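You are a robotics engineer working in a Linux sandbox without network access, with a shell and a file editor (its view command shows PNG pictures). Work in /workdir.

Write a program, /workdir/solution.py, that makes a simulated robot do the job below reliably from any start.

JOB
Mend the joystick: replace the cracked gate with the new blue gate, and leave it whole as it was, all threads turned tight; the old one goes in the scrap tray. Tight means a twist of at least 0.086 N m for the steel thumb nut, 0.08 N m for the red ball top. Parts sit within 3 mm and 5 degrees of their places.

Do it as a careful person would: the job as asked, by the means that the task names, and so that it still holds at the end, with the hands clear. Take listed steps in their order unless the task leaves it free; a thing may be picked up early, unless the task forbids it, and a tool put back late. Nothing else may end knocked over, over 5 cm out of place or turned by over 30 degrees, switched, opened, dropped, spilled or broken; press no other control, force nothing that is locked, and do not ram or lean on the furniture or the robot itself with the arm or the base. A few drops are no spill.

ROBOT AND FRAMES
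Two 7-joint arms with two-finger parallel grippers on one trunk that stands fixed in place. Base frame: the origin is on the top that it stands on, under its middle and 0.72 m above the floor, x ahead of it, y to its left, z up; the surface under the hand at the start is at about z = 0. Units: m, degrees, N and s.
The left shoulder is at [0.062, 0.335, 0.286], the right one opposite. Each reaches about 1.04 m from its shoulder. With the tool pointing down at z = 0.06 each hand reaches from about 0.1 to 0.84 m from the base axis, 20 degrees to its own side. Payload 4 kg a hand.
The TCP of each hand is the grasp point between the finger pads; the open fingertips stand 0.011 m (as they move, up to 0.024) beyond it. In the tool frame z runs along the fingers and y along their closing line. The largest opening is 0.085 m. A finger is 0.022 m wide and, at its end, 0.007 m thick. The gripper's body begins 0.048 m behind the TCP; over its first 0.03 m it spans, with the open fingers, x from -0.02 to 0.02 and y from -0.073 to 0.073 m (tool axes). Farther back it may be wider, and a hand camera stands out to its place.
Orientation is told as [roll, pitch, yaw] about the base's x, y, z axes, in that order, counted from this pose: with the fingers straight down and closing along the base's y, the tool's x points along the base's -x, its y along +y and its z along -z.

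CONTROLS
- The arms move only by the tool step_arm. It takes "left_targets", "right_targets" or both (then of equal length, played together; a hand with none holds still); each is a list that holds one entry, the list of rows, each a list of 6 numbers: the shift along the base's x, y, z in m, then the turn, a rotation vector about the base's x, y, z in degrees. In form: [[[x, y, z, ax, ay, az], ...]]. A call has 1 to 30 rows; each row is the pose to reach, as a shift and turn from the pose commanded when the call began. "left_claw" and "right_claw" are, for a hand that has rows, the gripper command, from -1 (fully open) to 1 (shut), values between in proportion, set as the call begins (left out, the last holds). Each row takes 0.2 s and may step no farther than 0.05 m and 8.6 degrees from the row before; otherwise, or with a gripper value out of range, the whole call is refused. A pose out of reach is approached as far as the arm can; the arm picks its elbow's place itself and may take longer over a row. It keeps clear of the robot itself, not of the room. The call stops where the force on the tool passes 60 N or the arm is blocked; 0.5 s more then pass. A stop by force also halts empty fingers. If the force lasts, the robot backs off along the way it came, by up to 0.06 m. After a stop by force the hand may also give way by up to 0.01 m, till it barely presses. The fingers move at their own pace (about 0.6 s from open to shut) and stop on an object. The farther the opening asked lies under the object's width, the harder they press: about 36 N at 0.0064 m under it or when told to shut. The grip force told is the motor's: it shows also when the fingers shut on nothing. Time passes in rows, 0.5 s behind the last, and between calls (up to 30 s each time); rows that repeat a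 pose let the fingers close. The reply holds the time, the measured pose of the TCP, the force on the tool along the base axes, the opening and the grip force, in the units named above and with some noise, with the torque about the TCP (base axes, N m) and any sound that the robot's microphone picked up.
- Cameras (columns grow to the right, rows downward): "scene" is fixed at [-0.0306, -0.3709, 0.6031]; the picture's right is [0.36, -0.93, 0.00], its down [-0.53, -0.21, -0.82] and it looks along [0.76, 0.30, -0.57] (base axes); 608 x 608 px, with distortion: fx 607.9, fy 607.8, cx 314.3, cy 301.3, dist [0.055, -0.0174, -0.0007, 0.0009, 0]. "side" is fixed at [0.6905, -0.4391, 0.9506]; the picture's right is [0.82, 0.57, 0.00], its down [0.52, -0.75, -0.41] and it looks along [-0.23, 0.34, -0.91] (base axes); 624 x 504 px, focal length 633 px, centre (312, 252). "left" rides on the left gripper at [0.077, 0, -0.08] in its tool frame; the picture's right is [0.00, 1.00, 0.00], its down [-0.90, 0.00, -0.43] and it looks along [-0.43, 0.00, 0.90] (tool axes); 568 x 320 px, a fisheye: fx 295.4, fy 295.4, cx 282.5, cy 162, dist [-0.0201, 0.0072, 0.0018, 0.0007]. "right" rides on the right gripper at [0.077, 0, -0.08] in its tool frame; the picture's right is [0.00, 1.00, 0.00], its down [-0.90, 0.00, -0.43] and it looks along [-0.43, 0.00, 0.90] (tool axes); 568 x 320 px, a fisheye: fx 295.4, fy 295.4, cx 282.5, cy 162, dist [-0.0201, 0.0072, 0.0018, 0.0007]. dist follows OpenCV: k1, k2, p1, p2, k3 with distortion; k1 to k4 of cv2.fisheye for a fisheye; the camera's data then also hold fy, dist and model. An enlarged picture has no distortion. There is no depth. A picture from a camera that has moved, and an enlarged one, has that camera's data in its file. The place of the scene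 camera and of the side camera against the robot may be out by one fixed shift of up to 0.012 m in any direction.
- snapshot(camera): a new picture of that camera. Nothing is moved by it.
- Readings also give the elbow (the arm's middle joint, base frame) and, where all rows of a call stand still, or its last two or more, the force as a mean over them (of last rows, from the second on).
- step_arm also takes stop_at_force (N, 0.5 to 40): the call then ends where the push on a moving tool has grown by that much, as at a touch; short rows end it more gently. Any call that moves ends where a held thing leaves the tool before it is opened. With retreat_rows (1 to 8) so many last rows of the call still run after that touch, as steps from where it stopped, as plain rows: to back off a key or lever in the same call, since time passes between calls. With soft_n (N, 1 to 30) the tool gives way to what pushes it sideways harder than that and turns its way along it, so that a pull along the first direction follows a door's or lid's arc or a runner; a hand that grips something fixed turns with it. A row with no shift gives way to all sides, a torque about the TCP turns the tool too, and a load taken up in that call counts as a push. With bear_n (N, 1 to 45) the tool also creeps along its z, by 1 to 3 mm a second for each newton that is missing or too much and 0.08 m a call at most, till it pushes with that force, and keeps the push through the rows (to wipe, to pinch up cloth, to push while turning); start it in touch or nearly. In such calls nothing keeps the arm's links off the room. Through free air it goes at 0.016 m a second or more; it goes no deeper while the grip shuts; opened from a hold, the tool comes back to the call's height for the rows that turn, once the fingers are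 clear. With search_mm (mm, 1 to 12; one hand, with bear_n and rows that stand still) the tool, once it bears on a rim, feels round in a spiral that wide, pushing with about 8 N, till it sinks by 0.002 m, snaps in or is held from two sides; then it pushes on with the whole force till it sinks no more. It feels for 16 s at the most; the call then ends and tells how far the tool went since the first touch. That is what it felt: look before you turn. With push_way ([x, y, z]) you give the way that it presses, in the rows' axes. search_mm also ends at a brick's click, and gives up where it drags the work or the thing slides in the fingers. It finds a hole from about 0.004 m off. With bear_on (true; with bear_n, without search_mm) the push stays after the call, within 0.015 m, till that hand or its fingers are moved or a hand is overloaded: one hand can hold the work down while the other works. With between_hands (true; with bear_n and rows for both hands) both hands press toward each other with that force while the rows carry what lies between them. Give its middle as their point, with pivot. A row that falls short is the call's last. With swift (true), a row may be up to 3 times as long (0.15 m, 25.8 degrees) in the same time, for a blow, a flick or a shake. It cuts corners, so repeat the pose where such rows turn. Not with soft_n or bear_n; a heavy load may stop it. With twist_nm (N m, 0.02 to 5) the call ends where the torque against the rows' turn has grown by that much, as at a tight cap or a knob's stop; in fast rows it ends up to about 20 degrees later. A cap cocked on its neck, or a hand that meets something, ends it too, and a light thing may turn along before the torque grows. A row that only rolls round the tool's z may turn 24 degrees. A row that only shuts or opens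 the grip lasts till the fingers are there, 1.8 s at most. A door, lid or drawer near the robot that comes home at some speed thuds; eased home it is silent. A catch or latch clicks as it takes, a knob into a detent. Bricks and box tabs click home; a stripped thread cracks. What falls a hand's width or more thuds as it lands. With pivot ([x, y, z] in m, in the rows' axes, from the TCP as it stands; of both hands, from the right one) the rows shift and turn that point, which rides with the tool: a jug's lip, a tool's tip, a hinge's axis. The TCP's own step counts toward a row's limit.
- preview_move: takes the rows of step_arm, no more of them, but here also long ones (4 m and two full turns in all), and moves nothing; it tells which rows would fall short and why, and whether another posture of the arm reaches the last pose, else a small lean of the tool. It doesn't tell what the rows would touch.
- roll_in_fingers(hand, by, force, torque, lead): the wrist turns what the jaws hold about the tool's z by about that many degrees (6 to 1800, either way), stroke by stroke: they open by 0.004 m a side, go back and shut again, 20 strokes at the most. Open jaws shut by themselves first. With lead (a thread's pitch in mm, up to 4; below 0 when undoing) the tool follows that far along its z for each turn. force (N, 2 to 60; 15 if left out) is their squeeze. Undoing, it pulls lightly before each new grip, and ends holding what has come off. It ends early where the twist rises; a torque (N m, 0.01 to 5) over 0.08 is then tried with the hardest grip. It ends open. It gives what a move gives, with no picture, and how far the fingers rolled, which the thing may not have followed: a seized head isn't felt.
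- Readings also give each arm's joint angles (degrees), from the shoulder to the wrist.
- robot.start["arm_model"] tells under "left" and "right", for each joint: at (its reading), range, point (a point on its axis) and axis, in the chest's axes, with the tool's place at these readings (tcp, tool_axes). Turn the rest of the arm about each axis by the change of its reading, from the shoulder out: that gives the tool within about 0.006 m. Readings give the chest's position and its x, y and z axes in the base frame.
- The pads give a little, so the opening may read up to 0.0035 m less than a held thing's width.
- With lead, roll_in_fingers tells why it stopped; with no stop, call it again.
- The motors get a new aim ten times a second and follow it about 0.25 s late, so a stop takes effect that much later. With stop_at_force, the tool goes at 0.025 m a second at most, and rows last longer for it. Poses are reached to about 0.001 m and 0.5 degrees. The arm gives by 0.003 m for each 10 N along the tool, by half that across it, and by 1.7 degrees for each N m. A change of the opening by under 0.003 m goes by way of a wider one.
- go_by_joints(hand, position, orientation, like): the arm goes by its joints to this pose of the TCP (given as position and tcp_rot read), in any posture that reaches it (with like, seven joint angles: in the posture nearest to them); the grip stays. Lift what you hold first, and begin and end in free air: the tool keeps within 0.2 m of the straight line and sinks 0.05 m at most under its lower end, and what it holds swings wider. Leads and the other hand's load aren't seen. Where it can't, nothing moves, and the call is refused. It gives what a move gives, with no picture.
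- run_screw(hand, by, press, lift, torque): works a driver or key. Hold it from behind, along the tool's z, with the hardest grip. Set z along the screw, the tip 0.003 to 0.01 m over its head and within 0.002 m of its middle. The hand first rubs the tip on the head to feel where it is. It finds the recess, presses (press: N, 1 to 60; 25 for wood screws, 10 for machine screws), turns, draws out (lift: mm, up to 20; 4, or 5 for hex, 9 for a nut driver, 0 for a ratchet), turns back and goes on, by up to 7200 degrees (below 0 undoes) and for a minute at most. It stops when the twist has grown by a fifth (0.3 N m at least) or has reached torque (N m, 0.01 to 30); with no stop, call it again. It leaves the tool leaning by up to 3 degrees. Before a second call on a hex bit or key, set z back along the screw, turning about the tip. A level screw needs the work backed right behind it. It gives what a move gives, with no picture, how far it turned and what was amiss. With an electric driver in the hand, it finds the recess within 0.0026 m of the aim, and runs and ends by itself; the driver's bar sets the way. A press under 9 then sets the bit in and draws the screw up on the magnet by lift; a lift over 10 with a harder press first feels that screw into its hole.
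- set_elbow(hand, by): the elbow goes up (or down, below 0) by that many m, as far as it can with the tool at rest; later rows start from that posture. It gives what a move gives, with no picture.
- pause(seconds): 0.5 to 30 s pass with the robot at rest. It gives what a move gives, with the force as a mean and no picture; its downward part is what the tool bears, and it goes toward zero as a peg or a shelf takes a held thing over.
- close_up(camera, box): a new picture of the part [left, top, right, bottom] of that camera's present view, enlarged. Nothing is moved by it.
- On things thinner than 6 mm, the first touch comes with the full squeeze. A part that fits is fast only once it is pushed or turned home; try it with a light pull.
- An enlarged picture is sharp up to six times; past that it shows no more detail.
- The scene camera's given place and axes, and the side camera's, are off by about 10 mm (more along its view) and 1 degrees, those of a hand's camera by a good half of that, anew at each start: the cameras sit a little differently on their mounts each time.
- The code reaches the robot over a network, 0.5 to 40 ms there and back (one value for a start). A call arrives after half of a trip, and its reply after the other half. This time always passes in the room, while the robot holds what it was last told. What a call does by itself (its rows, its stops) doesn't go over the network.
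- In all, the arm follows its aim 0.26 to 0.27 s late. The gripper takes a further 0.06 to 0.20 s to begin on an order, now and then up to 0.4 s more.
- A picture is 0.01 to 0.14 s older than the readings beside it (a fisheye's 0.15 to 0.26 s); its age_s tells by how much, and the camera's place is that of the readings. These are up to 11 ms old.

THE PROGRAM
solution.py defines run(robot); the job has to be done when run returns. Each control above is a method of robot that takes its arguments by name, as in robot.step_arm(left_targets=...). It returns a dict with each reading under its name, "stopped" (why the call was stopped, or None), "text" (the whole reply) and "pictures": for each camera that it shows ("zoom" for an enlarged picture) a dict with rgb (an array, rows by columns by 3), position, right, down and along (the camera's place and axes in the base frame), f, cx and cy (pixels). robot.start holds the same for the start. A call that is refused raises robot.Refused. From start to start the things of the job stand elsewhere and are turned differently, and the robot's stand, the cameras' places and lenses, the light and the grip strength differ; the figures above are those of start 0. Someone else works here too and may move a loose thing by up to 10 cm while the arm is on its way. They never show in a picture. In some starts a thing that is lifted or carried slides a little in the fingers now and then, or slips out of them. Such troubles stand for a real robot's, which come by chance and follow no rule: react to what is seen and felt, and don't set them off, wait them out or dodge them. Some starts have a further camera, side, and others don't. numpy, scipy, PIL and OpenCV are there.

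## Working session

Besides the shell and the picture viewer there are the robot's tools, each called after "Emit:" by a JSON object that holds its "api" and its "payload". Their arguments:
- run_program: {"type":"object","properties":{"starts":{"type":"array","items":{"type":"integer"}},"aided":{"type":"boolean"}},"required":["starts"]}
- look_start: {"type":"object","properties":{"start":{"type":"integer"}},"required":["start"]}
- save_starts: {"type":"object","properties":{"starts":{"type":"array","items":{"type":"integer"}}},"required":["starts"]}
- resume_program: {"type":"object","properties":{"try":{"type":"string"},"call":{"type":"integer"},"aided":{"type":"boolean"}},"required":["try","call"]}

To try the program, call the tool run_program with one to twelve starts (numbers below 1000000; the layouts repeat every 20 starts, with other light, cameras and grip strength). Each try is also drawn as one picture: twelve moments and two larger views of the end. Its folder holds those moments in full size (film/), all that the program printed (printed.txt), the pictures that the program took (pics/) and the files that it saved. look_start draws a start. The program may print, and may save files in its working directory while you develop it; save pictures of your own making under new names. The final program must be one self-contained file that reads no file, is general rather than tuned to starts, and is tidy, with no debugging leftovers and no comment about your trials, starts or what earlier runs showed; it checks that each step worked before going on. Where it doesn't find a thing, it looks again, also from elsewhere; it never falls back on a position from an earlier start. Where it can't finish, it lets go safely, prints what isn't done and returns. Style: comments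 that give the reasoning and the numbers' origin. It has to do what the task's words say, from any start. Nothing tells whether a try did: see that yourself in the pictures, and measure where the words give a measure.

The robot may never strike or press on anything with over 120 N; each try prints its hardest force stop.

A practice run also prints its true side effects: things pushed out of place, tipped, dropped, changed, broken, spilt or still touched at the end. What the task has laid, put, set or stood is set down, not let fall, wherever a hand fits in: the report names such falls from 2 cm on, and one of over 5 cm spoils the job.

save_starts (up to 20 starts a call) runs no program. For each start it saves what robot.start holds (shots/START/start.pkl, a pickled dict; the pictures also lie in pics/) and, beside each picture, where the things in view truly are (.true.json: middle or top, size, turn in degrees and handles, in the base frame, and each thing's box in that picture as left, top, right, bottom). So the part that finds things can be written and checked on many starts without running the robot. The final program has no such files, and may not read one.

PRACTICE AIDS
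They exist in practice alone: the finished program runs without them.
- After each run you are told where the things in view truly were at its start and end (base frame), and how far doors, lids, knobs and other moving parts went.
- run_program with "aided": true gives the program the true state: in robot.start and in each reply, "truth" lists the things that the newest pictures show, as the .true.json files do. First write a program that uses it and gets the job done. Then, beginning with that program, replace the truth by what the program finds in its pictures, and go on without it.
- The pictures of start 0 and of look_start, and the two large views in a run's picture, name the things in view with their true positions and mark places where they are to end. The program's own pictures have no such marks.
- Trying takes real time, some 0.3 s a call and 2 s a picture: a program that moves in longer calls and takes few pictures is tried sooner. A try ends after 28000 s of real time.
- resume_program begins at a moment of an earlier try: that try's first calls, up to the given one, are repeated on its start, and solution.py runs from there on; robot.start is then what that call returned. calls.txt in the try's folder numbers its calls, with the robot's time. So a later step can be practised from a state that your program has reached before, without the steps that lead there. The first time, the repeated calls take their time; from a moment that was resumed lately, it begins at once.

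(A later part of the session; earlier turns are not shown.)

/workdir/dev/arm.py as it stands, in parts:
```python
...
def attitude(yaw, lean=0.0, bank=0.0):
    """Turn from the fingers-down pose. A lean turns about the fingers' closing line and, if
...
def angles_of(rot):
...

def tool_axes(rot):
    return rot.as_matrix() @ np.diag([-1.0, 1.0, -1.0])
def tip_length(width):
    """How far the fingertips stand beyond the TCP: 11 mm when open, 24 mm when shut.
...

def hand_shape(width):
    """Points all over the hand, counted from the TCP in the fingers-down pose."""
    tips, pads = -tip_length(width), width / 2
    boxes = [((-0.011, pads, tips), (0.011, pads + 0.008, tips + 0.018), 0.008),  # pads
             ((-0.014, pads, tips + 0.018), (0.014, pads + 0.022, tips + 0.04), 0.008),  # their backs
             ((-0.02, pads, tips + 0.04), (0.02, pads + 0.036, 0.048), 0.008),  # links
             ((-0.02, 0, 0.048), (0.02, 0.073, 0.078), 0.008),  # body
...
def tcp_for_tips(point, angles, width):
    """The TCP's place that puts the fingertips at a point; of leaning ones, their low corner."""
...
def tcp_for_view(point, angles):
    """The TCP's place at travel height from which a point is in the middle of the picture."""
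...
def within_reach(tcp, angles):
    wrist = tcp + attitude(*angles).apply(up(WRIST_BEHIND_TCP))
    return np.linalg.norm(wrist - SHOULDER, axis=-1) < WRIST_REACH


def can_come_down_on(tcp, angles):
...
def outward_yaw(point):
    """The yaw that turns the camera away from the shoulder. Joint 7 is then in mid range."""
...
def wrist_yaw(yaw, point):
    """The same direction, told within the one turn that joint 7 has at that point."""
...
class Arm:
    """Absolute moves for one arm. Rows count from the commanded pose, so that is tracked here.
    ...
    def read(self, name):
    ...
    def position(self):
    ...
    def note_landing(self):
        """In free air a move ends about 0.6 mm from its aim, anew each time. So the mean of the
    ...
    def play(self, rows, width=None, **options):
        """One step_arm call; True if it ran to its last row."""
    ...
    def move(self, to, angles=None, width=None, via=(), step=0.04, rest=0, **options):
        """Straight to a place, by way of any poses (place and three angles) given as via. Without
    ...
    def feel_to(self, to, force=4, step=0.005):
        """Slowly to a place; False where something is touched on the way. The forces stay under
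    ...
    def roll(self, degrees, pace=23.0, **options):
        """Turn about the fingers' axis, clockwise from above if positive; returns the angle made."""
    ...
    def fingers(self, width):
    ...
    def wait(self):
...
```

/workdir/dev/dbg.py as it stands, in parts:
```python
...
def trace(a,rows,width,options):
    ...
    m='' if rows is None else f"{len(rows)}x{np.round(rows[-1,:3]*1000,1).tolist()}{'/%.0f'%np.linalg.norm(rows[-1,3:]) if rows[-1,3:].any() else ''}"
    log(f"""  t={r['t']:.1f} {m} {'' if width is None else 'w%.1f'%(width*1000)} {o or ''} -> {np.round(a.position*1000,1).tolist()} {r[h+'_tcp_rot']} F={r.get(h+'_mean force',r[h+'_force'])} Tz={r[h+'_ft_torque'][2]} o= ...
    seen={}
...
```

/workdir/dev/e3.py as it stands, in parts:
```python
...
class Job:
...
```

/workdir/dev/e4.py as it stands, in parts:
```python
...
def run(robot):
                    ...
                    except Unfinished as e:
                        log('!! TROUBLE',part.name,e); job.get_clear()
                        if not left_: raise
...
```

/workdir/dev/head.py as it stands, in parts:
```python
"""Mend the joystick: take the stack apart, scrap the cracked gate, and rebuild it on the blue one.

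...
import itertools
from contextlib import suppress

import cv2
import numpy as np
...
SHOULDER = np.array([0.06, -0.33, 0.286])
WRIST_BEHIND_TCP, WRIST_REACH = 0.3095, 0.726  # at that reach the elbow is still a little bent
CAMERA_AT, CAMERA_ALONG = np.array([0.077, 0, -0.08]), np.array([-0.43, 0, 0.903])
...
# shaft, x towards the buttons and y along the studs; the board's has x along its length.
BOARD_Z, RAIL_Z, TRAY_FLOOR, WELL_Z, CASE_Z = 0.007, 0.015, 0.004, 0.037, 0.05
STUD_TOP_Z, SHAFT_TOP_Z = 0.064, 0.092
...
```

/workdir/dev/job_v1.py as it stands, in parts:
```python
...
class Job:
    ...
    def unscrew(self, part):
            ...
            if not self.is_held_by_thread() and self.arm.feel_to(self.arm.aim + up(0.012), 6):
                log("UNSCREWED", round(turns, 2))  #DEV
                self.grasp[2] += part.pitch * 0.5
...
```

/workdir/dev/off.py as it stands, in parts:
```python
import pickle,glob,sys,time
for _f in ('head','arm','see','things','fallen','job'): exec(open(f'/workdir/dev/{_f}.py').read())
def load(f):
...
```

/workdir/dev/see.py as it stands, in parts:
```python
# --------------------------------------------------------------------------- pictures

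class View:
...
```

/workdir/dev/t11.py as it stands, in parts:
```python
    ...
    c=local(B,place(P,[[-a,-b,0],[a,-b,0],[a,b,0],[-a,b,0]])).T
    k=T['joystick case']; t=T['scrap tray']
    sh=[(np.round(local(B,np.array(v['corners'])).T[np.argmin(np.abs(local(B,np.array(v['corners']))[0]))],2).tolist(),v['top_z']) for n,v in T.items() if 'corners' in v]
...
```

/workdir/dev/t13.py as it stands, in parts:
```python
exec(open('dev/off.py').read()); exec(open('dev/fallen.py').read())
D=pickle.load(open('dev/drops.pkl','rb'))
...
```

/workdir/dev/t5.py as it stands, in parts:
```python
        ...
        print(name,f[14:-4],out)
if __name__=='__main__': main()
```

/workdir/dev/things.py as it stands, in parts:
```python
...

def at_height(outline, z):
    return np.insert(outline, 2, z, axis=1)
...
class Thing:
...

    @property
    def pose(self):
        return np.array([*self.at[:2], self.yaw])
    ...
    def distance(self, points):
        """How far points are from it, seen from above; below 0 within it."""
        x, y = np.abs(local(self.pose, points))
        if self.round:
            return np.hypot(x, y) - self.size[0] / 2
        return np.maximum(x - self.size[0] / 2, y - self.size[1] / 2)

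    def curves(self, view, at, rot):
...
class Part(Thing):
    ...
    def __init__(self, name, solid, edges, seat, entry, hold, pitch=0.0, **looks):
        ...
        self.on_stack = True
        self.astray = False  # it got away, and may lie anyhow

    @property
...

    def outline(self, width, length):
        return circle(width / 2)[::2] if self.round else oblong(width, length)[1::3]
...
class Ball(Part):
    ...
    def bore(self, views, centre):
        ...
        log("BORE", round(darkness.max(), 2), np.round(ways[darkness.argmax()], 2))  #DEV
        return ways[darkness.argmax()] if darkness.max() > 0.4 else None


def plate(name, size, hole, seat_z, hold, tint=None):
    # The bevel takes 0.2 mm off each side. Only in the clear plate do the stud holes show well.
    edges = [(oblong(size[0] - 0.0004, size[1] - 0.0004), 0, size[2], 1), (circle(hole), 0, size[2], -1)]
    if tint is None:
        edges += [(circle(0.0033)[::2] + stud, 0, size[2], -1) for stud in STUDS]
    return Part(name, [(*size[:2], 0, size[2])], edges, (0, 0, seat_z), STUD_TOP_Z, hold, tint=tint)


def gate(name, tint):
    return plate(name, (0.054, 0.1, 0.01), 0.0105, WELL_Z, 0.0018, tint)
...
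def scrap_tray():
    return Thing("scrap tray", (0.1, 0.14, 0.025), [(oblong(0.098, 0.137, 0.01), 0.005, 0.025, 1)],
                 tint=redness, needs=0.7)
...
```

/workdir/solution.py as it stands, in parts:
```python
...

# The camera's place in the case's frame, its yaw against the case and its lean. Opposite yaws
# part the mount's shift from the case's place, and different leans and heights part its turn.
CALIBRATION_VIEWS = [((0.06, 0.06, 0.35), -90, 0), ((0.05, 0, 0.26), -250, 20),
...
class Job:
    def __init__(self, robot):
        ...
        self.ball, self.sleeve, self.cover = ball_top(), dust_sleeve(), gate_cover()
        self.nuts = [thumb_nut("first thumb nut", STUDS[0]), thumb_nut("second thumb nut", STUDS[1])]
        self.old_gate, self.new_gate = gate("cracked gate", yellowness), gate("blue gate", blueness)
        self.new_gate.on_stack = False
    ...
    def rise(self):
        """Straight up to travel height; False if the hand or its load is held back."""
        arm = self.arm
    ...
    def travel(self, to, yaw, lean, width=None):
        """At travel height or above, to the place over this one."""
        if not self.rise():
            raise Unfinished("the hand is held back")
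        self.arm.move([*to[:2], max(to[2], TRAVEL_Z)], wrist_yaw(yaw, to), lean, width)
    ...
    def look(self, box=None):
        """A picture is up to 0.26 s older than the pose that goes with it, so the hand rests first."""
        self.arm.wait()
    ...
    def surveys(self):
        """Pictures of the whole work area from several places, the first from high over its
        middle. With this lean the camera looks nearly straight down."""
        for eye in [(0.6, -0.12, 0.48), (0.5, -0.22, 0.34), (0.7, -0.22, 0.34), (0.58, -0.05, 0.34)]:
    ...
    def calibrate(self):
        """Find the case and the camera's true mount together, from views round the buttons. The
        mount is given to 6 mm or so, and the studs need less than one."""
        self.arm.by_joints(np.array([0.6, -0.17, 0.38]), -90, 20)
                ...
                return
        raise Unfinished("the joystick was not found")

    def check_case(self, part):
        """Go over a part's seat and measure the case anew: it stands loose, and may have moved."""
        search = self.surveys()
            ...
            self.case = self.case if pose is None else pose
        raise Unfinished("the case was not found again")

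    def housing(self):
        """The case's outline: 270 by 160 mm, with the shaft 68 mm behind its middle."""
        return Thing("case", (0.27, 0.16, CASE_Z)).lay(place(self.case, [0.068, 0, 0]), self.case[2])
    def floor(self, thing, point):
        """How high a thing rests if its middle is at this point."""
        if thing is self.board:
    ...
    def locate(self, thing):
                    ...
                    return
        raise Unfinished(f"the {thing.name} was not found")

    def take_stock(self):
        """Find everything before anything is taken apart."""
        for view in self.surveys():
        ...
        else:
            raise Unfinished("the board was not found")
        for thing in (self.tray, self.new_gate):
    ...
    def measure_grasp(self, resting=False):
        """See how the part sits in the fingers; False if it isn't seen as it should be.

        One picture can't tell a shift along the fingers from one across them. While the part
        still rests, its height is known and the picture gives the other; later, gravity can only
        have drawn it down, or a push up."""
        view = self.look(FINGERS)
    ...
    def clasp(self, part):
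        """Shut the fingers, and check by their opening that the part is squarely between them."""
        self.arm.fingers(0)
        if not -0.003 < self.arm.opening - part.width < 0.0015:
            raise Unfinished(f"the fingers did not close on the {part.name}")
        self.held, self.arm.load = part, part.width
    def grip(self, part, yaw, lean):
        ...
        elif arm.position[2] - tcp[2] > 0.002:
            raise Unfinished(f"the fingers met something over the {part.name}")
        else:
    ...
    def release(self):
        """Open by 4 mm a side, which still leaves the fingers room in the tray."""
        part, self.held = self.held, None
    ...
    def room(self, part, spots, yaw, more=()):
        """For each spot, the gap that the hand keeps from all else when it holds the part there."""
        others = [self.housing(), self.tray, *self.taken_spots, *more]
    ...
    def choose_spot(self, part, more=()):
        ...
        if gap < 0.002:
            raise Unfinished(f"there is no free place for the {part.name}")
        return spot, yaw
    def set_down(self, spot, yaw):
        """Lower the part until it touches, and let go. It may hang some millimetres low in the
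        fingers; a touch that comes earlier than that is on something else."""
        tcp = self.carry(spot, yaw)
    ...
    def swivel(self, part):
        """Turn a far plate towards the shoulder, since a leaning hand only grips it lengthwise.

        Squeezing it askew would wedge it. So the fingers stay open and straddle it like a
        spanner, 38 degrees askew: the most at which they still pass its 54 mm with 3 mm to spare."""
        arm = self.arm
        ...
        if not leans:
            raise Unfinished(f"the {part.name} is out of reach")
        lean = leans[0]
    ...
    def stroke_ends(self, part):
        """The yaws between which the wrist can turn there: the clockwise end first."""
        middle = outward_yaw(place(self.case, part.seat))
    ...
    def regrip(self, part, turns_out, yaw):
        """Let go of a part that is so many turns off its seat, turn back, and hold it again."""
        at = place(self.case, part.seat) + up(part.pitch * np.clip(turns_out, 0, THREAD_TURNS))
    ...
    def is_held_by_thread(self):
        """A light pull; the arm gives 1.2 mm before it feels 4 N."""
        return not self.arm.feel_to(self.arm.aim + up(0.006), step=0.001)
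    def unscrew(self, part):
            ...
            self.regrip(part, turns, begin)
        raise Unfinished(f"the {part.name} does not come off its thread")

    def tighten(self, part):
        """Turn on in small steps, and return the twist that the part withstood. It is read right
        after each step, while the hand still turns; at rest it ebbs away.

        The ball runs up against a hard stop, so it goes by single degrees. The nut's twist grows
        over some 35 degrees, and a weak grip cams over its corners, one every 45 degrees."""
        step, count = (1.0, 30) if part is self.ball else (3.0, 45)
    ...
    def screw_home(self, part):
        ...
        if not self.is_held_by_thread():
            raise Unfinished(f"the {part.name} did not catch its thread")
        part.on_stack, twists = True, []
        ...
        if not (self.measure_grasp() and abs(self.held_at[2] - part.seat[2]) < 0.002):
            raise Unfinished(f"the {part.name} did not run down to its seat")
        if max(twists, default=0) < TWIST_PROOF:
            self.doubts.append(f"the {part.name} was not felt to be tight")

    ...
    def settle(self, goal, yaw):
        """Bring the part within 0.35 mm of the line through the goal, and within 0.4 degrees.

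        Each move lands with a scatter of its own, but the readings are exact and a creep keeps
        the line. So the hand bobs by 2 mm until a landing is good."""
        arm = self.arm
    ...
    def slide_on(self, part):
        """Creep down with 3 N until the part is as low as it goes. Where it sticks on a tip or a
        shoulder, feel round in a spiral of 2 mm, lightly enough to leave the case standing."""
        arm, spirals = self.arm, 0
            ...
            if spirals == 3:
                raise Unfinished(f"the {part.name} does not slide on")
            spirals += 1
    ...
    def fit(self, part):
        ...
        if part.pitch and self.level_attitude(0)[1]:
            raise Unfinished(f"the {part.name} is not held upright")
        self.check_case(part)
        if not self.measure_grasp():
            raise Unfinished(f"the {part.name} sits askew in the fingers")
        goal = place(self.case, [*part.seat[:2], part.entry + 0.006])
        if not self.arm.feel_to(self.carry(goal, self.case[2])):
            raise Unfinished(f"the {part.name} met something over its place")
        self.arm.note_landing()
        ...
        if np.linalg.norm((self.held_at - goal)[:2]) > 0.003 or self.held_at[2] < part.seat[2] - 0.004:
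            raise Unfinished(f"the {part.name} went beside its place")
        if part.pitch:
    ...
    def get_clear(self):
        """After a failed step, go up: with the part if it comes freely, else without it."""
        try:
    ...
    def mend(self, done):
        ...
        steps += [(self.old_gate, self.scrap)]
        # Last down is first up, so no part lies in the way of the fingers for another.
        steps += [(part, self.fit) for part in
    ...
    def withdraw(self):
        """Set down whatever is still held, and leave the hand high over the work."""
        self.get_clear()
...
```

```bash
cd /workdir && python3 - <<'E'
import re
def sub(f,a,b):
    s=open(f).read(); assert s.count(a)==1,(f,a,s.count(a)); open(f,'w').write(s.replace(a,b))
sub('dev/head.py','from contextlib import suppress\n','from contextlib import suppress\nfrom functools import lru_cache\n')
sub('dev/head.py','WRIST_BEHIND_TCP, WRIST_REACH = 0.3095, 0.726  # at that reach the elbow is still a little bent',
 'WRIST_BEHIND_TCP = 0.3095\nWRIST_REACH = 0.33, 0.726  # from the shoulder, with the elbow well short of either end')
sub('dev/arm.py','def hand_shape(width):','@lru_cache\ndef hand_shape(width):')
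sub('dev/arm.py','''    boxes = [((-0.011, pads, tips), (0.011, pads + 0.008, tips + 0.018), 0.008),  # pads
             ((-0.014, pads, tips + 0.018), (0.014, pads + 0.022, tips + 0.04), 0.008),  # their backs
''','''    boxes = [((-0.011, pads, tips), (0.011, pads + 0.008, tips + 0.022), 0.008),  # pads
             ((-0.011, pads, tips + 0.022), (0.011, pads + 0.015, tips + 0.03), 0.008),  # their backs
             ((-0.014, pads, tips + 0.03), (0.014, pads + 0.022, tips + 0.04), 0.008),  # knuckles
''')
sub('dev/arm.py','''    wrist = tcp + attitude(*angles).apply(up(WRIST_BEHIND_TCP))
    return np.linalg.norm(wrist - SHOULDER, axis=-1) < WRIST_REACH
''','''    """Fingers that point more than 30 degrees back at the robot would put joint 6 at its end."""
    back = attitude(*angles).apply(up(1))
    to_wrist = tcp + WRIST_BEHIND_TCP * back - SHOULDER
    span = np.linalg.norm(to_wrist, axis=-1)
    return (WRIST_REACH[0] < span) & (span < WRIST_REACH[1]) & (to_wrist[..., :2] @ back[:2] < span / 2)
''')
sub('dev/things.py','''def at_height(outline, z):''','''def apart(xy, middle, size):
    """How far points are from a rectangle, or from a disc if it is as wide as long; below 0 within."""
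    x, y = abs(xy[0] - middle[0]), abs(xy[1] - middle[1])
    if size[0] == size[1]:
        return np.hypot(x, y) - size[0] / 2
    return np.maximum(x - size[0] / 2, y - size[1] / 2)


def at_height(outline, z):''')
sub('dev/things.py','''        """How far points are from it, seen from above; below 0 within it."""
        x, y = np.abs(local(self.pose, points))
        if self.round:
            return np.hypot(x, y) - self.size[0] / 2
        return np.maximum(x - self.size[0] / 2, y - self.size[1] / 2)
''','''        return apart(local(self.pose, points), (0, 0), self.size)
''')
sub('dev/things.py','''        self.astray = False  # it got away, and may lie anyhow
''','''        self.astray = False  # it may have got away, and lie anyhow
        self.failed_grips = []  # the hand's poses at which it was not got hold of
''')
sub('dev/things.py','''    def outline(self, width, length):''','''    def grip_from_above(self, yaw, lean=0.0):
        """The usual grip, where it stands upright: tcp, angles, its tilt in the hand, and width."""
        angles = yaw, lean, 0.0
        return tcp_for_tips(self.at + up(self.hold), angles, self.width), angles, lean, self.width

    def outline(self, width, length):''')
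E
cat > dev/bench.py <<'E'
# --------------------------------------------------------------------------- what stands where

# The middle and the half sizes of the part of the table that the right hand can work on.
WORK_AREA = np.array([0.62, -0.17]), (0.4, 0.28)

# In the board's frame: two pairs of rails lie across its far end, and the leaflet leans back
# from a line beyond its left edge.
RAILS, RAIL_SIZE = [(0.215, y) for y in (0.09, 0.03, -0.04, -0.1)], (0.07, 0.008)
LEAFLET_Y, LEAFLET_SLOPE, LEAFLET_Z = 0.18, 2.74, 0.265


class Bench:
    """What is known of the things on the table, and where there is room between them."""

    def __init__(self):
        self.case = None  # its pose
        self.board, self.tray = repair_board(), scrap_tray()
        self.ball, self.sleeve, self.cover = Ball(), dust_sleeve(), gate_cover()
        self.nuts = [thumb_nut("first thumb nut", STUDS[0]), thumb_nut("second thumb nut", STUDS[1])]
        self.old_gate, self.new_gate = gate("cracked gate", yellowness), gate("blue gate", blueness)
        self.new_gate.on_stack = False
        self.parts = [self.ball, self.sleeve, *self.nuts, self.cover, self.old_gate, self.new_gate]
        self.taken_spots = []  # places where something unknown was felt

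    def set_case(self, pose):
        self.case = pose
        for part in self.parts:
            if part.on_stack:
                part.lay(place(pose, part.seat), pose[2])

    def housing(self):
        """The case's outline: 270 by 160 mm, with the shaft 68 mm behind its middle."""
        return Thing("case", (0.27, 0.16, CASE_Z)).lay(place(self.case, [0.068, 0, 0]), self.case[2])

    def relief(self, points, margin, without):
        """The height of what stands at these points, but for one part; all is wider by a margin."""
        on_board, on_case = local(self.board.pose, points), local(self.case, points)
        case, well = self.housing().distance(points), apart(on_case, (0, 0), (0.11, 0.124))
        tray, tray_z = self.tray.distance(points), self.tray.at[2]
        prisms = [(self.board.distance(points), BOARD_Z),
                  (case, WELL_Z), (np.maximum(case, -well), CASE_Z),
                  (apart(on_case, (0, 0), (0.01, 0.01)), SHAFT_TOP_Z),
                  (tray, tray_z + TRAY_WALL), (np.maximum(tray, -TRAY_WALL - tray), tray_z + self.tray.size[2]),
                  *((apart(on_board, rail, RAIL_SIZE), RAIL_Z) for rail in RAILS),
                  *((apart(on_case, button, (0.032, 0.032)), BUTTON_Z + 0.001) for button in BUTTONS),
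                  *((apart(on_case, stud, (0.008, 0.008)), STUD_TOP_Z) for stud in STUDS)]
        for part in self.parts:
            if part is not without and part.at is not None:
                on_part = local(part.pose, points)
                prisms += [(apart(on_part, (0, 0), piece), part.at[2] + piece[3]) for piece in part.solid]
        leaflet = np.clip((on_board[1] + margin - LEAFLET_Y) * LEAFLET_SLOPE, 0, LEAFLET_Z)
        return np.max([leaflet, *(top * (distance < margin) for distance, top in prisms)], axis=0)

    def clearance(self, points, margin, without):
        return np.min(points[..., 2] - self.relief(points, margin, without))

    def floor(self, thing, point):
        """How high a thing rests if its middle is at this point."""
        if not isinstance(thing, Part):
            return BOARD_Z * (thing is self.tray and self.board.distance(point) < 0)
        if np.linalg.norm((point - place(self.case, thing.seat))[:2]) < 0.006:
            return thing.drop_height
        x, y = local(self.board.pose, point)
        spans_rails = not thing.round and abs(x - RAILS[0][0]) < 0.04 and abs(y) < 0.1
        return max(float(self.relief(point, 0, thing)), RAIL_Z * spans_rails)

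    def could_be(self, thing, at):
        """Not so for the leaflet's pictures of it, or for a nut where its twin is known to be."""
        twins = [nut for nut in self.nuts if thing in self.nuts and nut is not thing]
        return (all(np.linalg.norm((at - twin.at)[:2]) > 0.012 for twin in twins)
                and (thing is self.board or local(self.board.pose, at)[1] < LEAFLET_Y + 0.02))

    def could_lie(self, part, at, rot):
        """A part lies neither within other things nor in the air, and not where three grips missed it."""
        points = at + rot.apply(part.shape())
        misses = sum(np.linalg.norm((tcp - at)[:2]) < 0.02 for tcp, _ in part.failed_grips)
        return (self.could_be(part, at) and misses < 3 and self.clearance(points, -0.005, part) > -0.003
                and self.clearance(points, 0.005, part) < 0.005)

    def is_seated(self, part):
        x, y = local(self.case, part.at) - part.seat[:2]
        return (part.upright and np.hypot(x, y) < 0.004 and part.at[2] < part.drop_height + 0.004
                and (part.round or abs(wrap(part.yaw - self.case[2], 180)) < 5))

    def is_scrapped(self, part):
        """The gate is 54 mm wide, so with its middle 25 mm within the tray it is within the walls."""
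        return (part is self.old_gate and part.upright and self.tray.distance(part.at) < -0.025
                and part.at[2] < self.tray.at[2] + TRAY_WALL + 0.006)

    # ----------------------------------------------------------------------- room for the hand

    def hand_fits(self, part, tcp, angles, width, margin=0.001):
        """Whether the hand can come down to this pose, with nothing but the part in its way."""
        return can_come_down_on(tcp, angles) and self.clearance(
            tcp + attitude(*angles).apply(hand_shape(width)), margin, part) > -0.001

    def is_open(self, part, tcp, angles, _tilt, width):
        """Whether there is room for a grip, with the fingers 4 mm off, and it hasn't failed before."""
        return (self.hand_fits(part, tcp, angles, width + 0.008) and self.hand_fits(part, tcp, angles, width)
                and not any(np.linalg.norm(tcp - place_then) < 0.005
                            and (rot_then.inv() * attitude(*angles)).magnitude() < np.radians(20)
                            for place_then, rot_then in part.failed_grips))

    def usual_grips(self, part):
        """The open grips on an upright part, the best first. Beyond its upright reach the hand
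        leans outwards, and then by enough to keep its body off the case."""
        ways = []
        for turn in range(0, 360 * bool(part.upright), 30 if part.round else 180):
            grips = (part.grip_from_above(part.yaw + turn - 90, lean) for lean in (0, *range(25, 51)))
            grip = next((grip for grip in grips if can_come_down_on(*grip[:2])), None)
            if grip and self.is_open(part, *grip):
                room = min(self.room(part, part.at[None], part.yaw + turn)[0], 0.01)
                ways.append((room - 0.001 * grip[2] - 1e-5 * abs(wrap(turn)), grip))
        return [grip for _, grip in sorted(ways, key=lambda way: -way[0])]

    def viewpoints(self, point):
        """The hand's poses for a close look at a point, from different sides where it reaches."""
        stances = [(outward_yaw(point) + turn, lean, 0) for turn, lean in
                   ((90, 0), (-90, 0), (0, 20), (40, 40), (-40, 40), (0, 40), (0, 60))]
        poses = [(tcp_for_view(point, angles), angles) for angles in stances]
        return [pose for pose in poses if self.hand_fits(None, *pose, FULL_OPENING, 0.005)]

    def room(self, part, spots, yaw, more=()):
        """For each spot, the gap that the hand keeps from all else when it holds the part there."""
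        others = [self.housing(), self.tray, *self.taken_spots, *more]
        others += [other for other in self.parts
                   if other is not part and not other.on_stack and not other.astray]
        across, along = part.finger_room / 2
        outline = np.mgrid[-across:across:11j, -along:along:11j, 0:1].reshape(3, -1).T
        points = spots[:, None] + attitude(yaw).apply(outline)
        gaps = [other.distance(points).min(axis=1) for other in others
                if other.at[2] + other.size[2] > spots[0, 2] + 0.002]
        # The camera hangs as low as the shaft's top, and must keep off that and off the leaflet.
        camera = spots + attitude(yaw).apply([0, CAMERA_AT[0], 0])
        gaps += [np.linalg.norm(camera[:, :2] - self.case[:2], axis=1) - 0.03,
                 LEAFLET_Y - local(self.board.pose, camera)[1]]
        return np.min(gaps, axis=0)

    def free_spots(self, part, more=()):
        """Level, free places (spot, yaw) for a part, the best first: on the board, else on the table
        before it. The far end is left alone, since the hand swings there to fetch the blue gate."""
        plan = grid((-0.14, 0), (0.24, 0.15), BOARD_Z, 0.005).reshape(-1, 3)
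        spots, options = place(self.board.pose, plan), []
        for turn in (0, 180, 90, 270):
            yaw, order = self.board.yaw + turn, [1, 0] if turn % 180 else [0, 1]
            margin = ((self.board.size[:2] - part.size[order]) / 2 - np.abs(plan[:, :2])).min(axis=1)
            on_table = (plan[:, 0] + part.finger_room[order[0]] / 2 < -0.3) & (abs(plan[:, 1] + 0.04) < 0.05)
            gap = np.minimum(self.room(part, spots, yaw, more),
                             np.where(on_table, 0.004, margin + (0 if part.round else 0.005)))
            # Gaps over 2 cm are all as good; then short ways and little turning decide.
            score = (np.minimum(gap, 0.02) - 0.01 * np.linalg.norm(spots[:, :2] - self.case[:2], axis=1)
                     - 0.001 * (turn > 0))
            usable = (gap > 0.002) & (on_table | (margin > 0)) & within_reach(spots + up(TRAVEL_Z), [0])
            options += [(score[i], spots[i] - up(BOARD_Z * on_table[i]), yaw) for i in np.flatnonzero(usable)]
        return [option[1:] for option in sorted(options, key=lambda option: -option[0])]

    def way_out(self, part):
        """The shortest slide after which a part lies flat with room for the fingers, or None."""
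        points, yaw = part.at + part.rot.apply(part.shape()), part.yaw
        flat = attitude(yaw).apply(part.shape())
        for length, turn in itertools.product(np.arange(0.01, 0.125, 0.01), range(0, 360, 30)):
            shift = attitude(yaw + turn).apply([length, 0, 0])
            at = part.at + shift
            at[2] = self.relief(at, 0, part)
            if (self.clearance(points + np.linspace(0, 1, 8)[:, None, None] * shift, -0.002, part) > -0.003
                    and self.clearance(at + flat, 0.002, part) > -0.001 and self.board.distance(at) < -0.01
                    and any(self.hand_fits(part, at + up(part.hold + tip_length(part.width)), [yaw + side],
                                           part.width + 0.008, 0.004) for side in (-90, 90))):
                return shift
        return None


E
sed -i 's/TRAY_FLOOR,/TRAY_WALL,/' dev/head.py
cat > dev/job.py <<'E'
# --------------------------------------------------------------------------- the job

# The camera's place in the case's frame, its yaw against the case and its lean. Opposite yaws
# part the mount's shift from the case's place, and different leans and heights part its turn.
CALIBRATION_VIEWS = [((0.06, 0.06, 0.35), -90, 0), ((0.05, 0, 0.26), -250, 20),
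                     ((0.07, -0.04, 0.235), -270, 0), ((0.17, 0, 0.27), -180, 0),
                     ((0.04, 0.11, 0.22), -90, -15), ((0, 0.077, 0.24), -90, 0)]

# One reading of the twist has 0.025 N m of noise, so the mean of the three highest is used. From
# 0.15 on, that is beyond what noise adds to the 0.086 asked for; the goal leaves more to spare.
TWIST_PROOF, TWIST_GOAL = 0.15, 0.22


class Job(Bench):
    def __init__(self, robot):
        super().__init__()
        self.robot, self.arm = robot, Arm(robot, "right")
        self.mount, self.carry_gap = np.zeros(6), CARRY_GAP
        # What is held, and how: its origin in the hand's frame, its tilt and its skew.
        self.held, self.grasp = None, None
        self.doubts = []

    # ----------------------------------------------------------------------- getting about

    def rise(self):
        """Straight up to travel height; False if the hand or its load is held back."""
        arm = self.arm
        if arm.aim[2] > TRAVEL_Z - 0.01:
            return True
        # A part may be guided until it has left the shaft; the bare fingers are free after 2 cm.
        free = max(arm.aim[2] + 0.02, SHAFT_TOP_Z + 0.03 if self.held else 0)
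        return arm.feel_to([*arm.aim[:2], min(free, TRAVEL_Z)], 6) and arm.move([*arm.aim[:2], TRAVEL_Z])

    def travel(self, to, angles, width=None):
        """At travel height or above, to the place over this one."""
        if not self.rise():
            raise Unfinished("the hand is held back")
        self.arm.move([*to[:2], max(to[2], TRAVEL_Z)], (wrist_yaw(angles[0], to), *angles[1:]), width)

    def place_camera(self, eye, *angles):
        self.travel(eye - tool_axes(attitude(*angles)) @ CAMERA_AT, angles)

    # ----------------------------------------------------------------------- looking

    def look(self, box=None):
        """A picture is up to 0.26 s older than the pose that goes with it, so the hand rests first."""
        self.arm.wait()
        if self.arm.aim[2] > TRAVEL_Z - 0.01:
            self.arm.note_landing()
        if box is None:
            reply = self.robot.snapshot(camera="right")
        else:
            reply = self.robot.close_up(camera="right", box=box)
        keep(self, reply, box)  #DEV
        return View(reply["pictures"]["right" if box is None else "zoom"], self.mount)

    def close_views(self, point, count):
        for pose in self.viewpoints(point)[:count]:
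            self.travel(*pose)
            yield self.look(MIDDLE)

    def surveys(self):
        """Pictures of the whole work area from several places, the first from high over its
        middle. With this lean the camera looks nearly straight down."""
        for eye in [(0.6, -0.12, 0.48), (0.5, -0.22, 0.34), (0.7, -0.22, 0.34), (0.58, -0.05, 0.34)]:
            self.place_camera(np.array(eye), -90, 20)
            yield self.look()

    def calibrate(self):
        """Find the case and the camera's true mount together, from views round the buttons. The
        mount is given to 6 mm or so, and the studs need less than one."""
        self.arm.by_joints(np.array([0.6, -0.17, 0.38]), -90, 20)
        for overview in self.surveys():
            pose = spot_case(overview, *WORK_AREA)
            if pose is None:
                continue
            views = [overview]
            for eye, yaw, lean in CALIBRATION_VIEWS:
                self.place_camera(place(pose, eye), pose[2] + yaw, lean)
                views.append(self.look())
            middle = place(pose, BUTTONS.mean(axis=0))[:2]
            rough = [(view, spot_case(view, middle, (0.09, 0.09))) for view in views]
            sightings = [(view, see_buttons(view, guess, 0.005)) for view, guess in rough
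                         if guess is not None]
            sightings = [(view, pairs) for view, pairs in sightings if len(pairs) >= 3]
            if len(sightings) < 5:
                continue
            pose, mount, _ = adjust(sightings, pose, self.mount, True)
            sightings = [(view, see_buttons(view, pose, 0.001) + see_stack(view, pose))
                         for view, _ in sightings]
            if min(len(pairs) for _, pairs in sightings) < 3:
                continue
            pose, mount, miss = adjust(sightings, pose, mount, True)
            log("CAL", pose, mount, miss, [len(p) for _, p in sightings])  #DEV
            # Marks are found to 0.2 pixels; views that disagree by more saw the case move.
            if miss < 0.4:
                self.mount = mount
                return self.set_case(pose)
        raise Unfinished("the joystick was not found")

    def check_case(self, part):
        """Go over a part's seat and measure the case anew: it stands loose, and may have moved."""
        pose, search = self.case, self.surveys()
        for _ in range(6):
            if self.held:
                self.travel(*self.hand_pose(place(pose, part.seat), pose[2]))
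            else:
                self.travel(place(pose, part.seat), (pose[2] - 90, 0), part.width + 0.01)
            view = self.look()
            pairs = see_buttons(view, pose, 0.004)
            if len(pairs) >= 5:
                exact, _, miss = adjust([(view, pairs)], pose, self.mount, False)
                log("CASE", np.round(exact * [1000, 1000, 1], 2), len(pairs), round(miss, 2))  #DEV
                if miss < 0.5:
                    return self.set_case(exact)
            rough = spot_case(view, pose[:2], (0.28, 0.2))
            if rough is None or np.linalg.norm(rough[:2] - pose[:2]) < 0.002:
                rough = spot_case(next(search, view), *WORK_AREA)
            pose = pose if rough is None else rough
        raise Unfinished("the case was not found again")

    def case_has_stayed(self):
        """From low down, too few buttons show to measure the case, but enough to tell a shift."""
        view = self.look()
        marks = [(place(self.case, button), pixel) for button, pixel in see_buttons(view, self.case, 0.003)]
        misses = [np.linalg.norm(view.project(at) - pixel) / view.pixels_per_metre(at) for at, pixel in marks]
        log("STAYED", np.round(np.array(misses) * 1000, 2))  #DEV
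        return len(misses) >= 3 and np.median(misses) < 0.0007

    def sightings(self, thing, view, around, half, levels):
        found = thing.search(view, around[:2], half, levels, lambda point: self.floor(thing, point))
        log("SEARCH", thing.name, [(round(s, 2), np.round(a * 1000, 1).tolist(), round(float(y), 1)) for s, a, y in found[:3]])  #DEV
        return [(share, at, yaw) for share, at, yaw in found if self.could_be(thing, at)]

    def inspect(self, thing, point):
        """Look closely round a point; True if the thing stands there, and its place is then noted."""
        for _ in range(2):
            found = [sighting for view in self.close_views(point, 1)
                     for sighting in self.sightings(thing, view, point, (0.1, 0.1), [self.floor(thing, point)])]
            if not found or found[0][0] < 0.7 * thing.needs:
                return False
            share, at, yaw = found[0]
            if share >= thing.needs and np.linalg.norm((at - point)[:2]) < 0.03:
                thing.lay(at, thing.nearest_yaw(yaw))
                return True
            point = at
        return False

    def likenesses(self, thing, view):
        found = self.sightings(thing, view, *WORK_AREA, (0.01, CASE_Z))
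        return [at for share, at, _ in found[:3] if share > 0.6 * thing.needs]

    def locate(self, thing):
        """Find it upright: where it was last, else closely at each likely place on the table."""
        return (thing.at is not None and self.inspect(thing, thing.at)) or any(
            self.inspect(thing, at) for view in self.surveys() for at in self.likenesses(thing, view))

    def inspect_fallen(self, part, point):
        """Look round a point from three sides; True if the part lies there, in whatever way."""
        for _ in range(2):
            views = list(self.close_views(np.array([*point[:2], 0.04]), 3))
            poses = fallen_poses(part, views, point) if len(views) > 1 else []
            log("FALLEN", part.name, np.round(point * 1000), *(f"| {a:.2f} {np.round((p + r.apply(part.middle)) * 1000, 1)} t{np.degrees(np.arccos(r.apply(up(1))[2])):.0f} {self.could_lie(part, p, r):d}" for a, p, r in poses[:5]))  #DEV
            agreement, at, rot = next((pose for pose in poses if self.could_lie(part, *pose[1:])), (0, point, None))
            # The true pose agrees by 0.55 or more once it is in the middle of the pictures.
            if agreement > 0.55 and np.linalg.norm((at - point)[:2]) < 0.035:
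                part.lay_as_seen(views, at, rot, self.floor(part, at))
                return True
            if agreement < 0.4 or np.linalg.norm((at - point)[:2]) < 0.02:
                return False
            point = at
        return False

    def locate_fallen(self, part):
        """Find it however it lies: where it was last, where the like of it shows, then everywhere."""
        tiles = sorted(grid(*WORK_AREA, 0, 0.11).reshape(-1, 3), key=lambda tile: np.linalg.norm(tile - part.at))
        if not (self.inspect_fallen(part, part.at) or any(
                self.inspect_fallen(part, at) for at in [*self.likenesses(part, next(self.surveys())), *tiles])):
            part.failed_grips.clear()
            raise Unfinished(f"the {part.name} was not found")

    def take_stock(self):
        """Find everything before anything is taken apart."""
        for view in self.surveys():
            found = self.sightings(self.board, view, self.case, (0.45, 0.32), [0.0])
            if found and found[0][0] >= self.board.needs:
                self.board.lay(*found[0][1:])
                break
        else:
            raise Unfinished("the board was not found")
        for thing in (self.tray, self.new_gate):
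            found = self.sightings(thing, view, *WORK_AREA, [0.01])
            if found and found[0][0] >= thing.needs:
                thing.lay(*found[0][1:])
            elif not self.locate(thing):
                raise Unfinished(f"the {thing.name} was not found")

    # ----------------------------------------------------------------------- what is held

    def held_pose(self, grasp):
        return self.arm.position + self.arm.rot.apply(grasp[:3]), self.arm.rot * turn_in_hand(*grasp[3:])

    @property
    def held_at(self):
        return self.held_pose(self.grasp)[0]

    def measure_grasp(self, resting=False):
        """See how the part sits in the fingers; False if it isn't seen as it should be.

        One picture can't tell a shift along the fingers from one across them. While the part
        still rests, its height is known and the picture gives the other; later, gravity can only
        have drawn it down, or a push up."""
        view = self.look(FINGERS)
        if resting:
            way, shifts = attitude(self.arm.yaw).apply([1, 0, 0]), np.arange(-4, 4.1, 0.5)
            spread = [0.001, 0.0005, 2e-5, 0.1, 0.2]
        else:
            way, shifts = up(1), np.arange(-9, 7.1, 0.5)
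            spread = [0.0001, 0.0002, 0.001, 0.3, 0.1]
        nudge = np.array([*self.arm.rot.inv().apply(way), 0, 0]) / 1000
        grasp, share = self.held.fit(view, self.held_pose, [self.grasp + s * nudge for s in shifts],
                                     spread, 0.001)
        log("GRASP", self.held.name, resting, np.round(self.grasp * [1e3, 1e3, 1e3, 1, 1], 2), np.round((grasp - self.grasp) * [1e3, 1e3, 1e3, 1, 1], 2), round(share, 2))  #DEV
        # The fingers hide up to a third of the outline.
        if share >= 0.8 * self.held.needs:
            self.grasp = grasp
            return True
        return False

    def level_attitude(self, yaw):
        """The hand's angles that hold the part as level as it can, and turned like this."""
        tilt, skew = np.clip(self.grasp[3], *LEAN_RANGE), self.grasp[4]
        if self.held.round:
            return yaw - 90, tilt if abs(tilt) > 4 else 0.0, 0.0
        return yaw - 90 - skew, tilt, 0.0

    def burden(self, angles):
        """Points all over the hand and its load, counted from the TCP."""
        load = self.grasp[:3] + turn_in_hand(*self.grasp[3:]).apply(self.held.shape())
        return attitude(*angles).apply(np.vstack([hand_shape(self.arm.load), load]))

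    def hand_pose(self, spot, yaw):
        """The hand's pose at which its load, or else its own lowest point, stands on a spot."""
        angles = self.level_attitude(yaw)
        middle = self.grasp[:3] + turn_in_hand(*self.grasp[3:]).apply(self.held.middle)
        tcp = spot - attitude(*angles).apply(middle)
        return np.array([*tcp[:2], spot[2] - self.burden(angles)[:, 2].min()]), angles

    def carry(self, tcp, angles):
        """Lift the load and take it over a place: slowly, and low over whatever is on the way."""
        arm = self.arm
        begin, end = np.array([[*arm.aim, arm.yaw, *arm.tilts], [*tcp, wrist_yaw(angles[0], tcp), *angles[1:]]])
        # From pose to pose, 12 mm or 7 degrees, no point near the table skips the 8 mm margins.
        steps = max(np.linalg.norm((end - begin)[:2]) / 0.012, np.abs(end - begin)[3:].sum() / 7)
        path = np.linspace(begin, end, int(steps) + 2)
        heights = [-self.clearance(self.burden(pose[3:]) + [*pose[:2], 0], 0.008, self.held) for pose in path]
        path[:, 2] = np.minimum(maximum_filter(heights, 3) + self.carry_gap, TRAVEL_Z)
        if not arm.feel_to([*arm.aim[:2], max(path[0, 2], arm.aim[2] + 0.001)], 6):
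            raise Unfinished(f"the {self.held.name} does not come free")
        if not arm.move(path[-1, :3], path[-1, 3:], via=path[1:-1], stop_at_force=8):
            self.carry_gap += 0.008
            raise Unfinished(f"the {self.held.name} met something on its way")
        arm.note_landing()

    def clasp(self, part, width):
        """Shut the fingers, and check by their opening that the part is squarely between them."""
        self.arm.fingers(0)
        if not -0.003 < self.arm.opening - width < 0.0015:
            raise Unfinished(f"the fingers did not close on the {part.name}")
        self.held, self.arm.load = part, width
        part.astray, part.failed_grips = True, []

    def grip(self, part, tcp, angles, tilt, width):
        """Come down with 5 mm of room at each finger, at last along the fingers, and hold the part."""
        arm, before = self.arm, tcp + attitude(*angles).apply(up(0.015))
        part.failed_grips.append((tcp, attitude(*angles)))
        self.travel(before, angles, width + 0.01)
        if arm.feel_to(before) and arm.feel_to(tcp):
            arm.note_landing()
            if arm.position[2] - tcp[2] > 0.0008:
                arm.feel_to(arm.aim + up(0.002))
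                arm.feel_to(tcp)
        elif arm.position[2] - tcp[2] > 0.002:
            raise Unfinished(f"the fingers met something over the {part.name}")
        else:
            arm.move(arm.aim + up(0.0015))  # the tips swing down as they shut
        self.clasp(part, width)
        middle = arm.rot.inv().apply(part.at + part.rot.apply(part.middle) - arm.position) * [1, 0, 1]
        self.grasp = np.array([*(middle - turn_in_hand(tilt, 0).apply(part.middle)), tilt, 0])

    def release(self):
        """Open by 4 mm a side, which still leaves the fingers room in the tray."""
        part, self.held = self.held, None
        if part:
            part.lay(self.held_at, self.arm.yaw + 90)
        self.arm.fingers(min(self.arm.opening + 0.009, FULL_OPENING))

    # ----------------------------------------------------------------------- laying things down

    def set_down(self, spot, yaw):
        """Lower the part until it touches, and let go. It may hang some millimetres low in the
        fingers; a touch that comes earlier than that is on something else."""
        part, (tcp, angles) = self.held, self.hand_pose(spot, yaw)
        self.carry(tcp, angles)
        if not self.arm.feel_to(tcp + up(0.009)) or self.arm.feel_to(tcp - up(0.009), force=3, step=0.002):
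            if self.tray.distance(spot) > 0:
                self.taken_spots.append(Thing("unknown", (*part.finger_room, 0.05)).lay(spot, yaw))
            raise Unfinished(f"the {part.name} did not touch down where it should")
        log("PUT", part.name, np.round(self.held_at * 1000, 1))  #DEV
        self.release()
        # A round part that was turned over on the way may not have come to stand upright.
        part.at[2], part.astray = spot[2], part.round and angles[1] != 0

    def put_aside(self, part):
        kept = []
        if self.cover.on_stack:
            # The cover comes last and needs the most room, so its place is kept free.
            kept = [Thing("kept", (*self.cover.finger_room, 0.01)).lay(*spot)
                    for spot in self.free_spots(self.cover)[:1]]
        for spot, yaw in self.free_spots(part, kept):
            if self.hand_fits(part, *self.hand_pose(spot, yaw), self.arm.load + 0.009, 0.002):
                log("SPOT", part.name, np.round(local(self.board.pose, spot), 3), yaw - self.board.yaw)  #DEV
                return self.set_down(spot, yaw)
        raise Unfinished(f"there is no free place for the {part.name}")

    # ----------------------------------------------------------------------- picking things up

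    def swivel(self, part):
        """Turn a far plate towards the shoulder, since a leaning hand only grips it lengthwise.

        Squeezing it askew would wedge it. So the fingers stay open and straddle it like a
        spanner, 38 degrees askew: the most at which they still pass its 54 mm with 3 mm to spare."""
        arm = self.arm
        askew = wrap(part.yaw - 90 - outward_yaw(part.at) - 20, 180) + 20
        yaw = outward_yaw(part.at) + askew - np.sign(askew) * 38
        # Turned further than this it would drop between its rails.
        turn = -np.sign(askew) * np.clip(abs(askew) - 25, 10, 45)

        def pose(share, lean, width):
            # The fingers' corners dip 5 mm down its sides. It is also drawn 8 mm off the case.
            angles = yaw + share * turn, lean
            behind = attitude(angles[0]).apply([0.003, 0, 0])
            away = attitude(self.case[2]).apply([0.008 * share, 0, 0])
            return tcp_for_tips(part.at + behind + away + up(0.005), angles, width), angles

        lean = next((lean for lean in range(30, 56) if within_reach(*pose(0, lean, FULL_OPENING))), None)
        if lean is None:
            raise Unfinished(f"the {part.name} is out of reach")
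        log("SWIVEL", askew, yaw, turn, lean)  #DEV
        self.travel(*pose(0, lean, FULL_OPENING), FULL_OPENING)
        if not arm.feel_to(pose(0, lean, FULL_OPENING)[0]):
            raise Unfinished(f"the fingers met something over the {part.name}")
        arm.move(pose(0, lean, 0.077)[0], width=0.077, rest=1, stop_at_force=10)
        for share in (1 / 3, 2 / 3, 1):
            if not arm.move(*pose(share, lean, 0.077), step=0.0008, stop_at_force=10):
                break
        arm.fingers(FULL_OPENING)

    def drag(self, part):
        """Press on a part with shut fingertips, and slide it to where there is room to grip it."""
        top, shift = part.at + part.rot.apply(part.middle) + part.middle, self.way_out(part)
        on_buttons = part.distance(place(self.case, BUTTONS)).min() < BUTTON_RADIUS
        stances = [(outward_yaw(top) + turn, lean, 0) for lean in (0, 30, 45) for turn in (0, 45, -45, 90, -90)]
        poses = [(tcp_for_tips(top, angles, 0), angles) for angles in stances if shift is not None]
        poses = [(tcp, angles) for tcp, angles in poses
                 if all(self.hand_fits(part, tcp + share * shift, angles, 0) for share in (0, 0.5, 1))]
        log("DRAG", part.name, shift, len(poses), on_buttons)  #DEV
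        if not poses or on_buttons and top[2] > CASE_Z:
            part.failed_grips.clear()
            raise Unfinished(f"there is no way to get at the {part.name}")
        part.astray = True
        self.travel(*poses[0], 0)
        self.arm.feel_to(poses[0][0] - up(0.004), force=3)
        rows = [[*shift * share, 0, 0, 0] for share in np.linspace(0, 1, 20)]
        self.arm.play(rows, bear_n=6, push_way=[0, 0, -1])

    def find(self, part):
        """See to it that a part is on its seat, or stands upright where the fingers can take it.

        A fallen part is pinched as it lies and stood aside, which takes two goes from upside down."""
        if part.on_stack and not part.astray:
            return
        for attempt in range(12):
            if part.astray or not self.locate(part):
                self.locate_fallen(part)
            part.on_stack = self.is_seated(part)
            if part.on_stack or self.is_scrapped(part) or self.usual_grips(part):
                part.astray = False
                return
            if attempt < 3 and part.upright and not part.round and not can_come_down_on(part.at, [0]):
                self.swivel(part)
            elif pinch := next((grip for grip in pinches(part) if self.is_open(part, *grip)), None):
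                log("PINCH", part.name, np.round(pinch[0] * 1000, 1), np.round(pinch[1]), round(pinch[2]), pinch[3])  #DEV
                self.grip(part, *pinch)
                self.put_aside(part)
                part.astray = True
            else:
                self.drag(part)
        raise Unfinished(f"the {part.name} could not be stood upright")

    def take(self, part):
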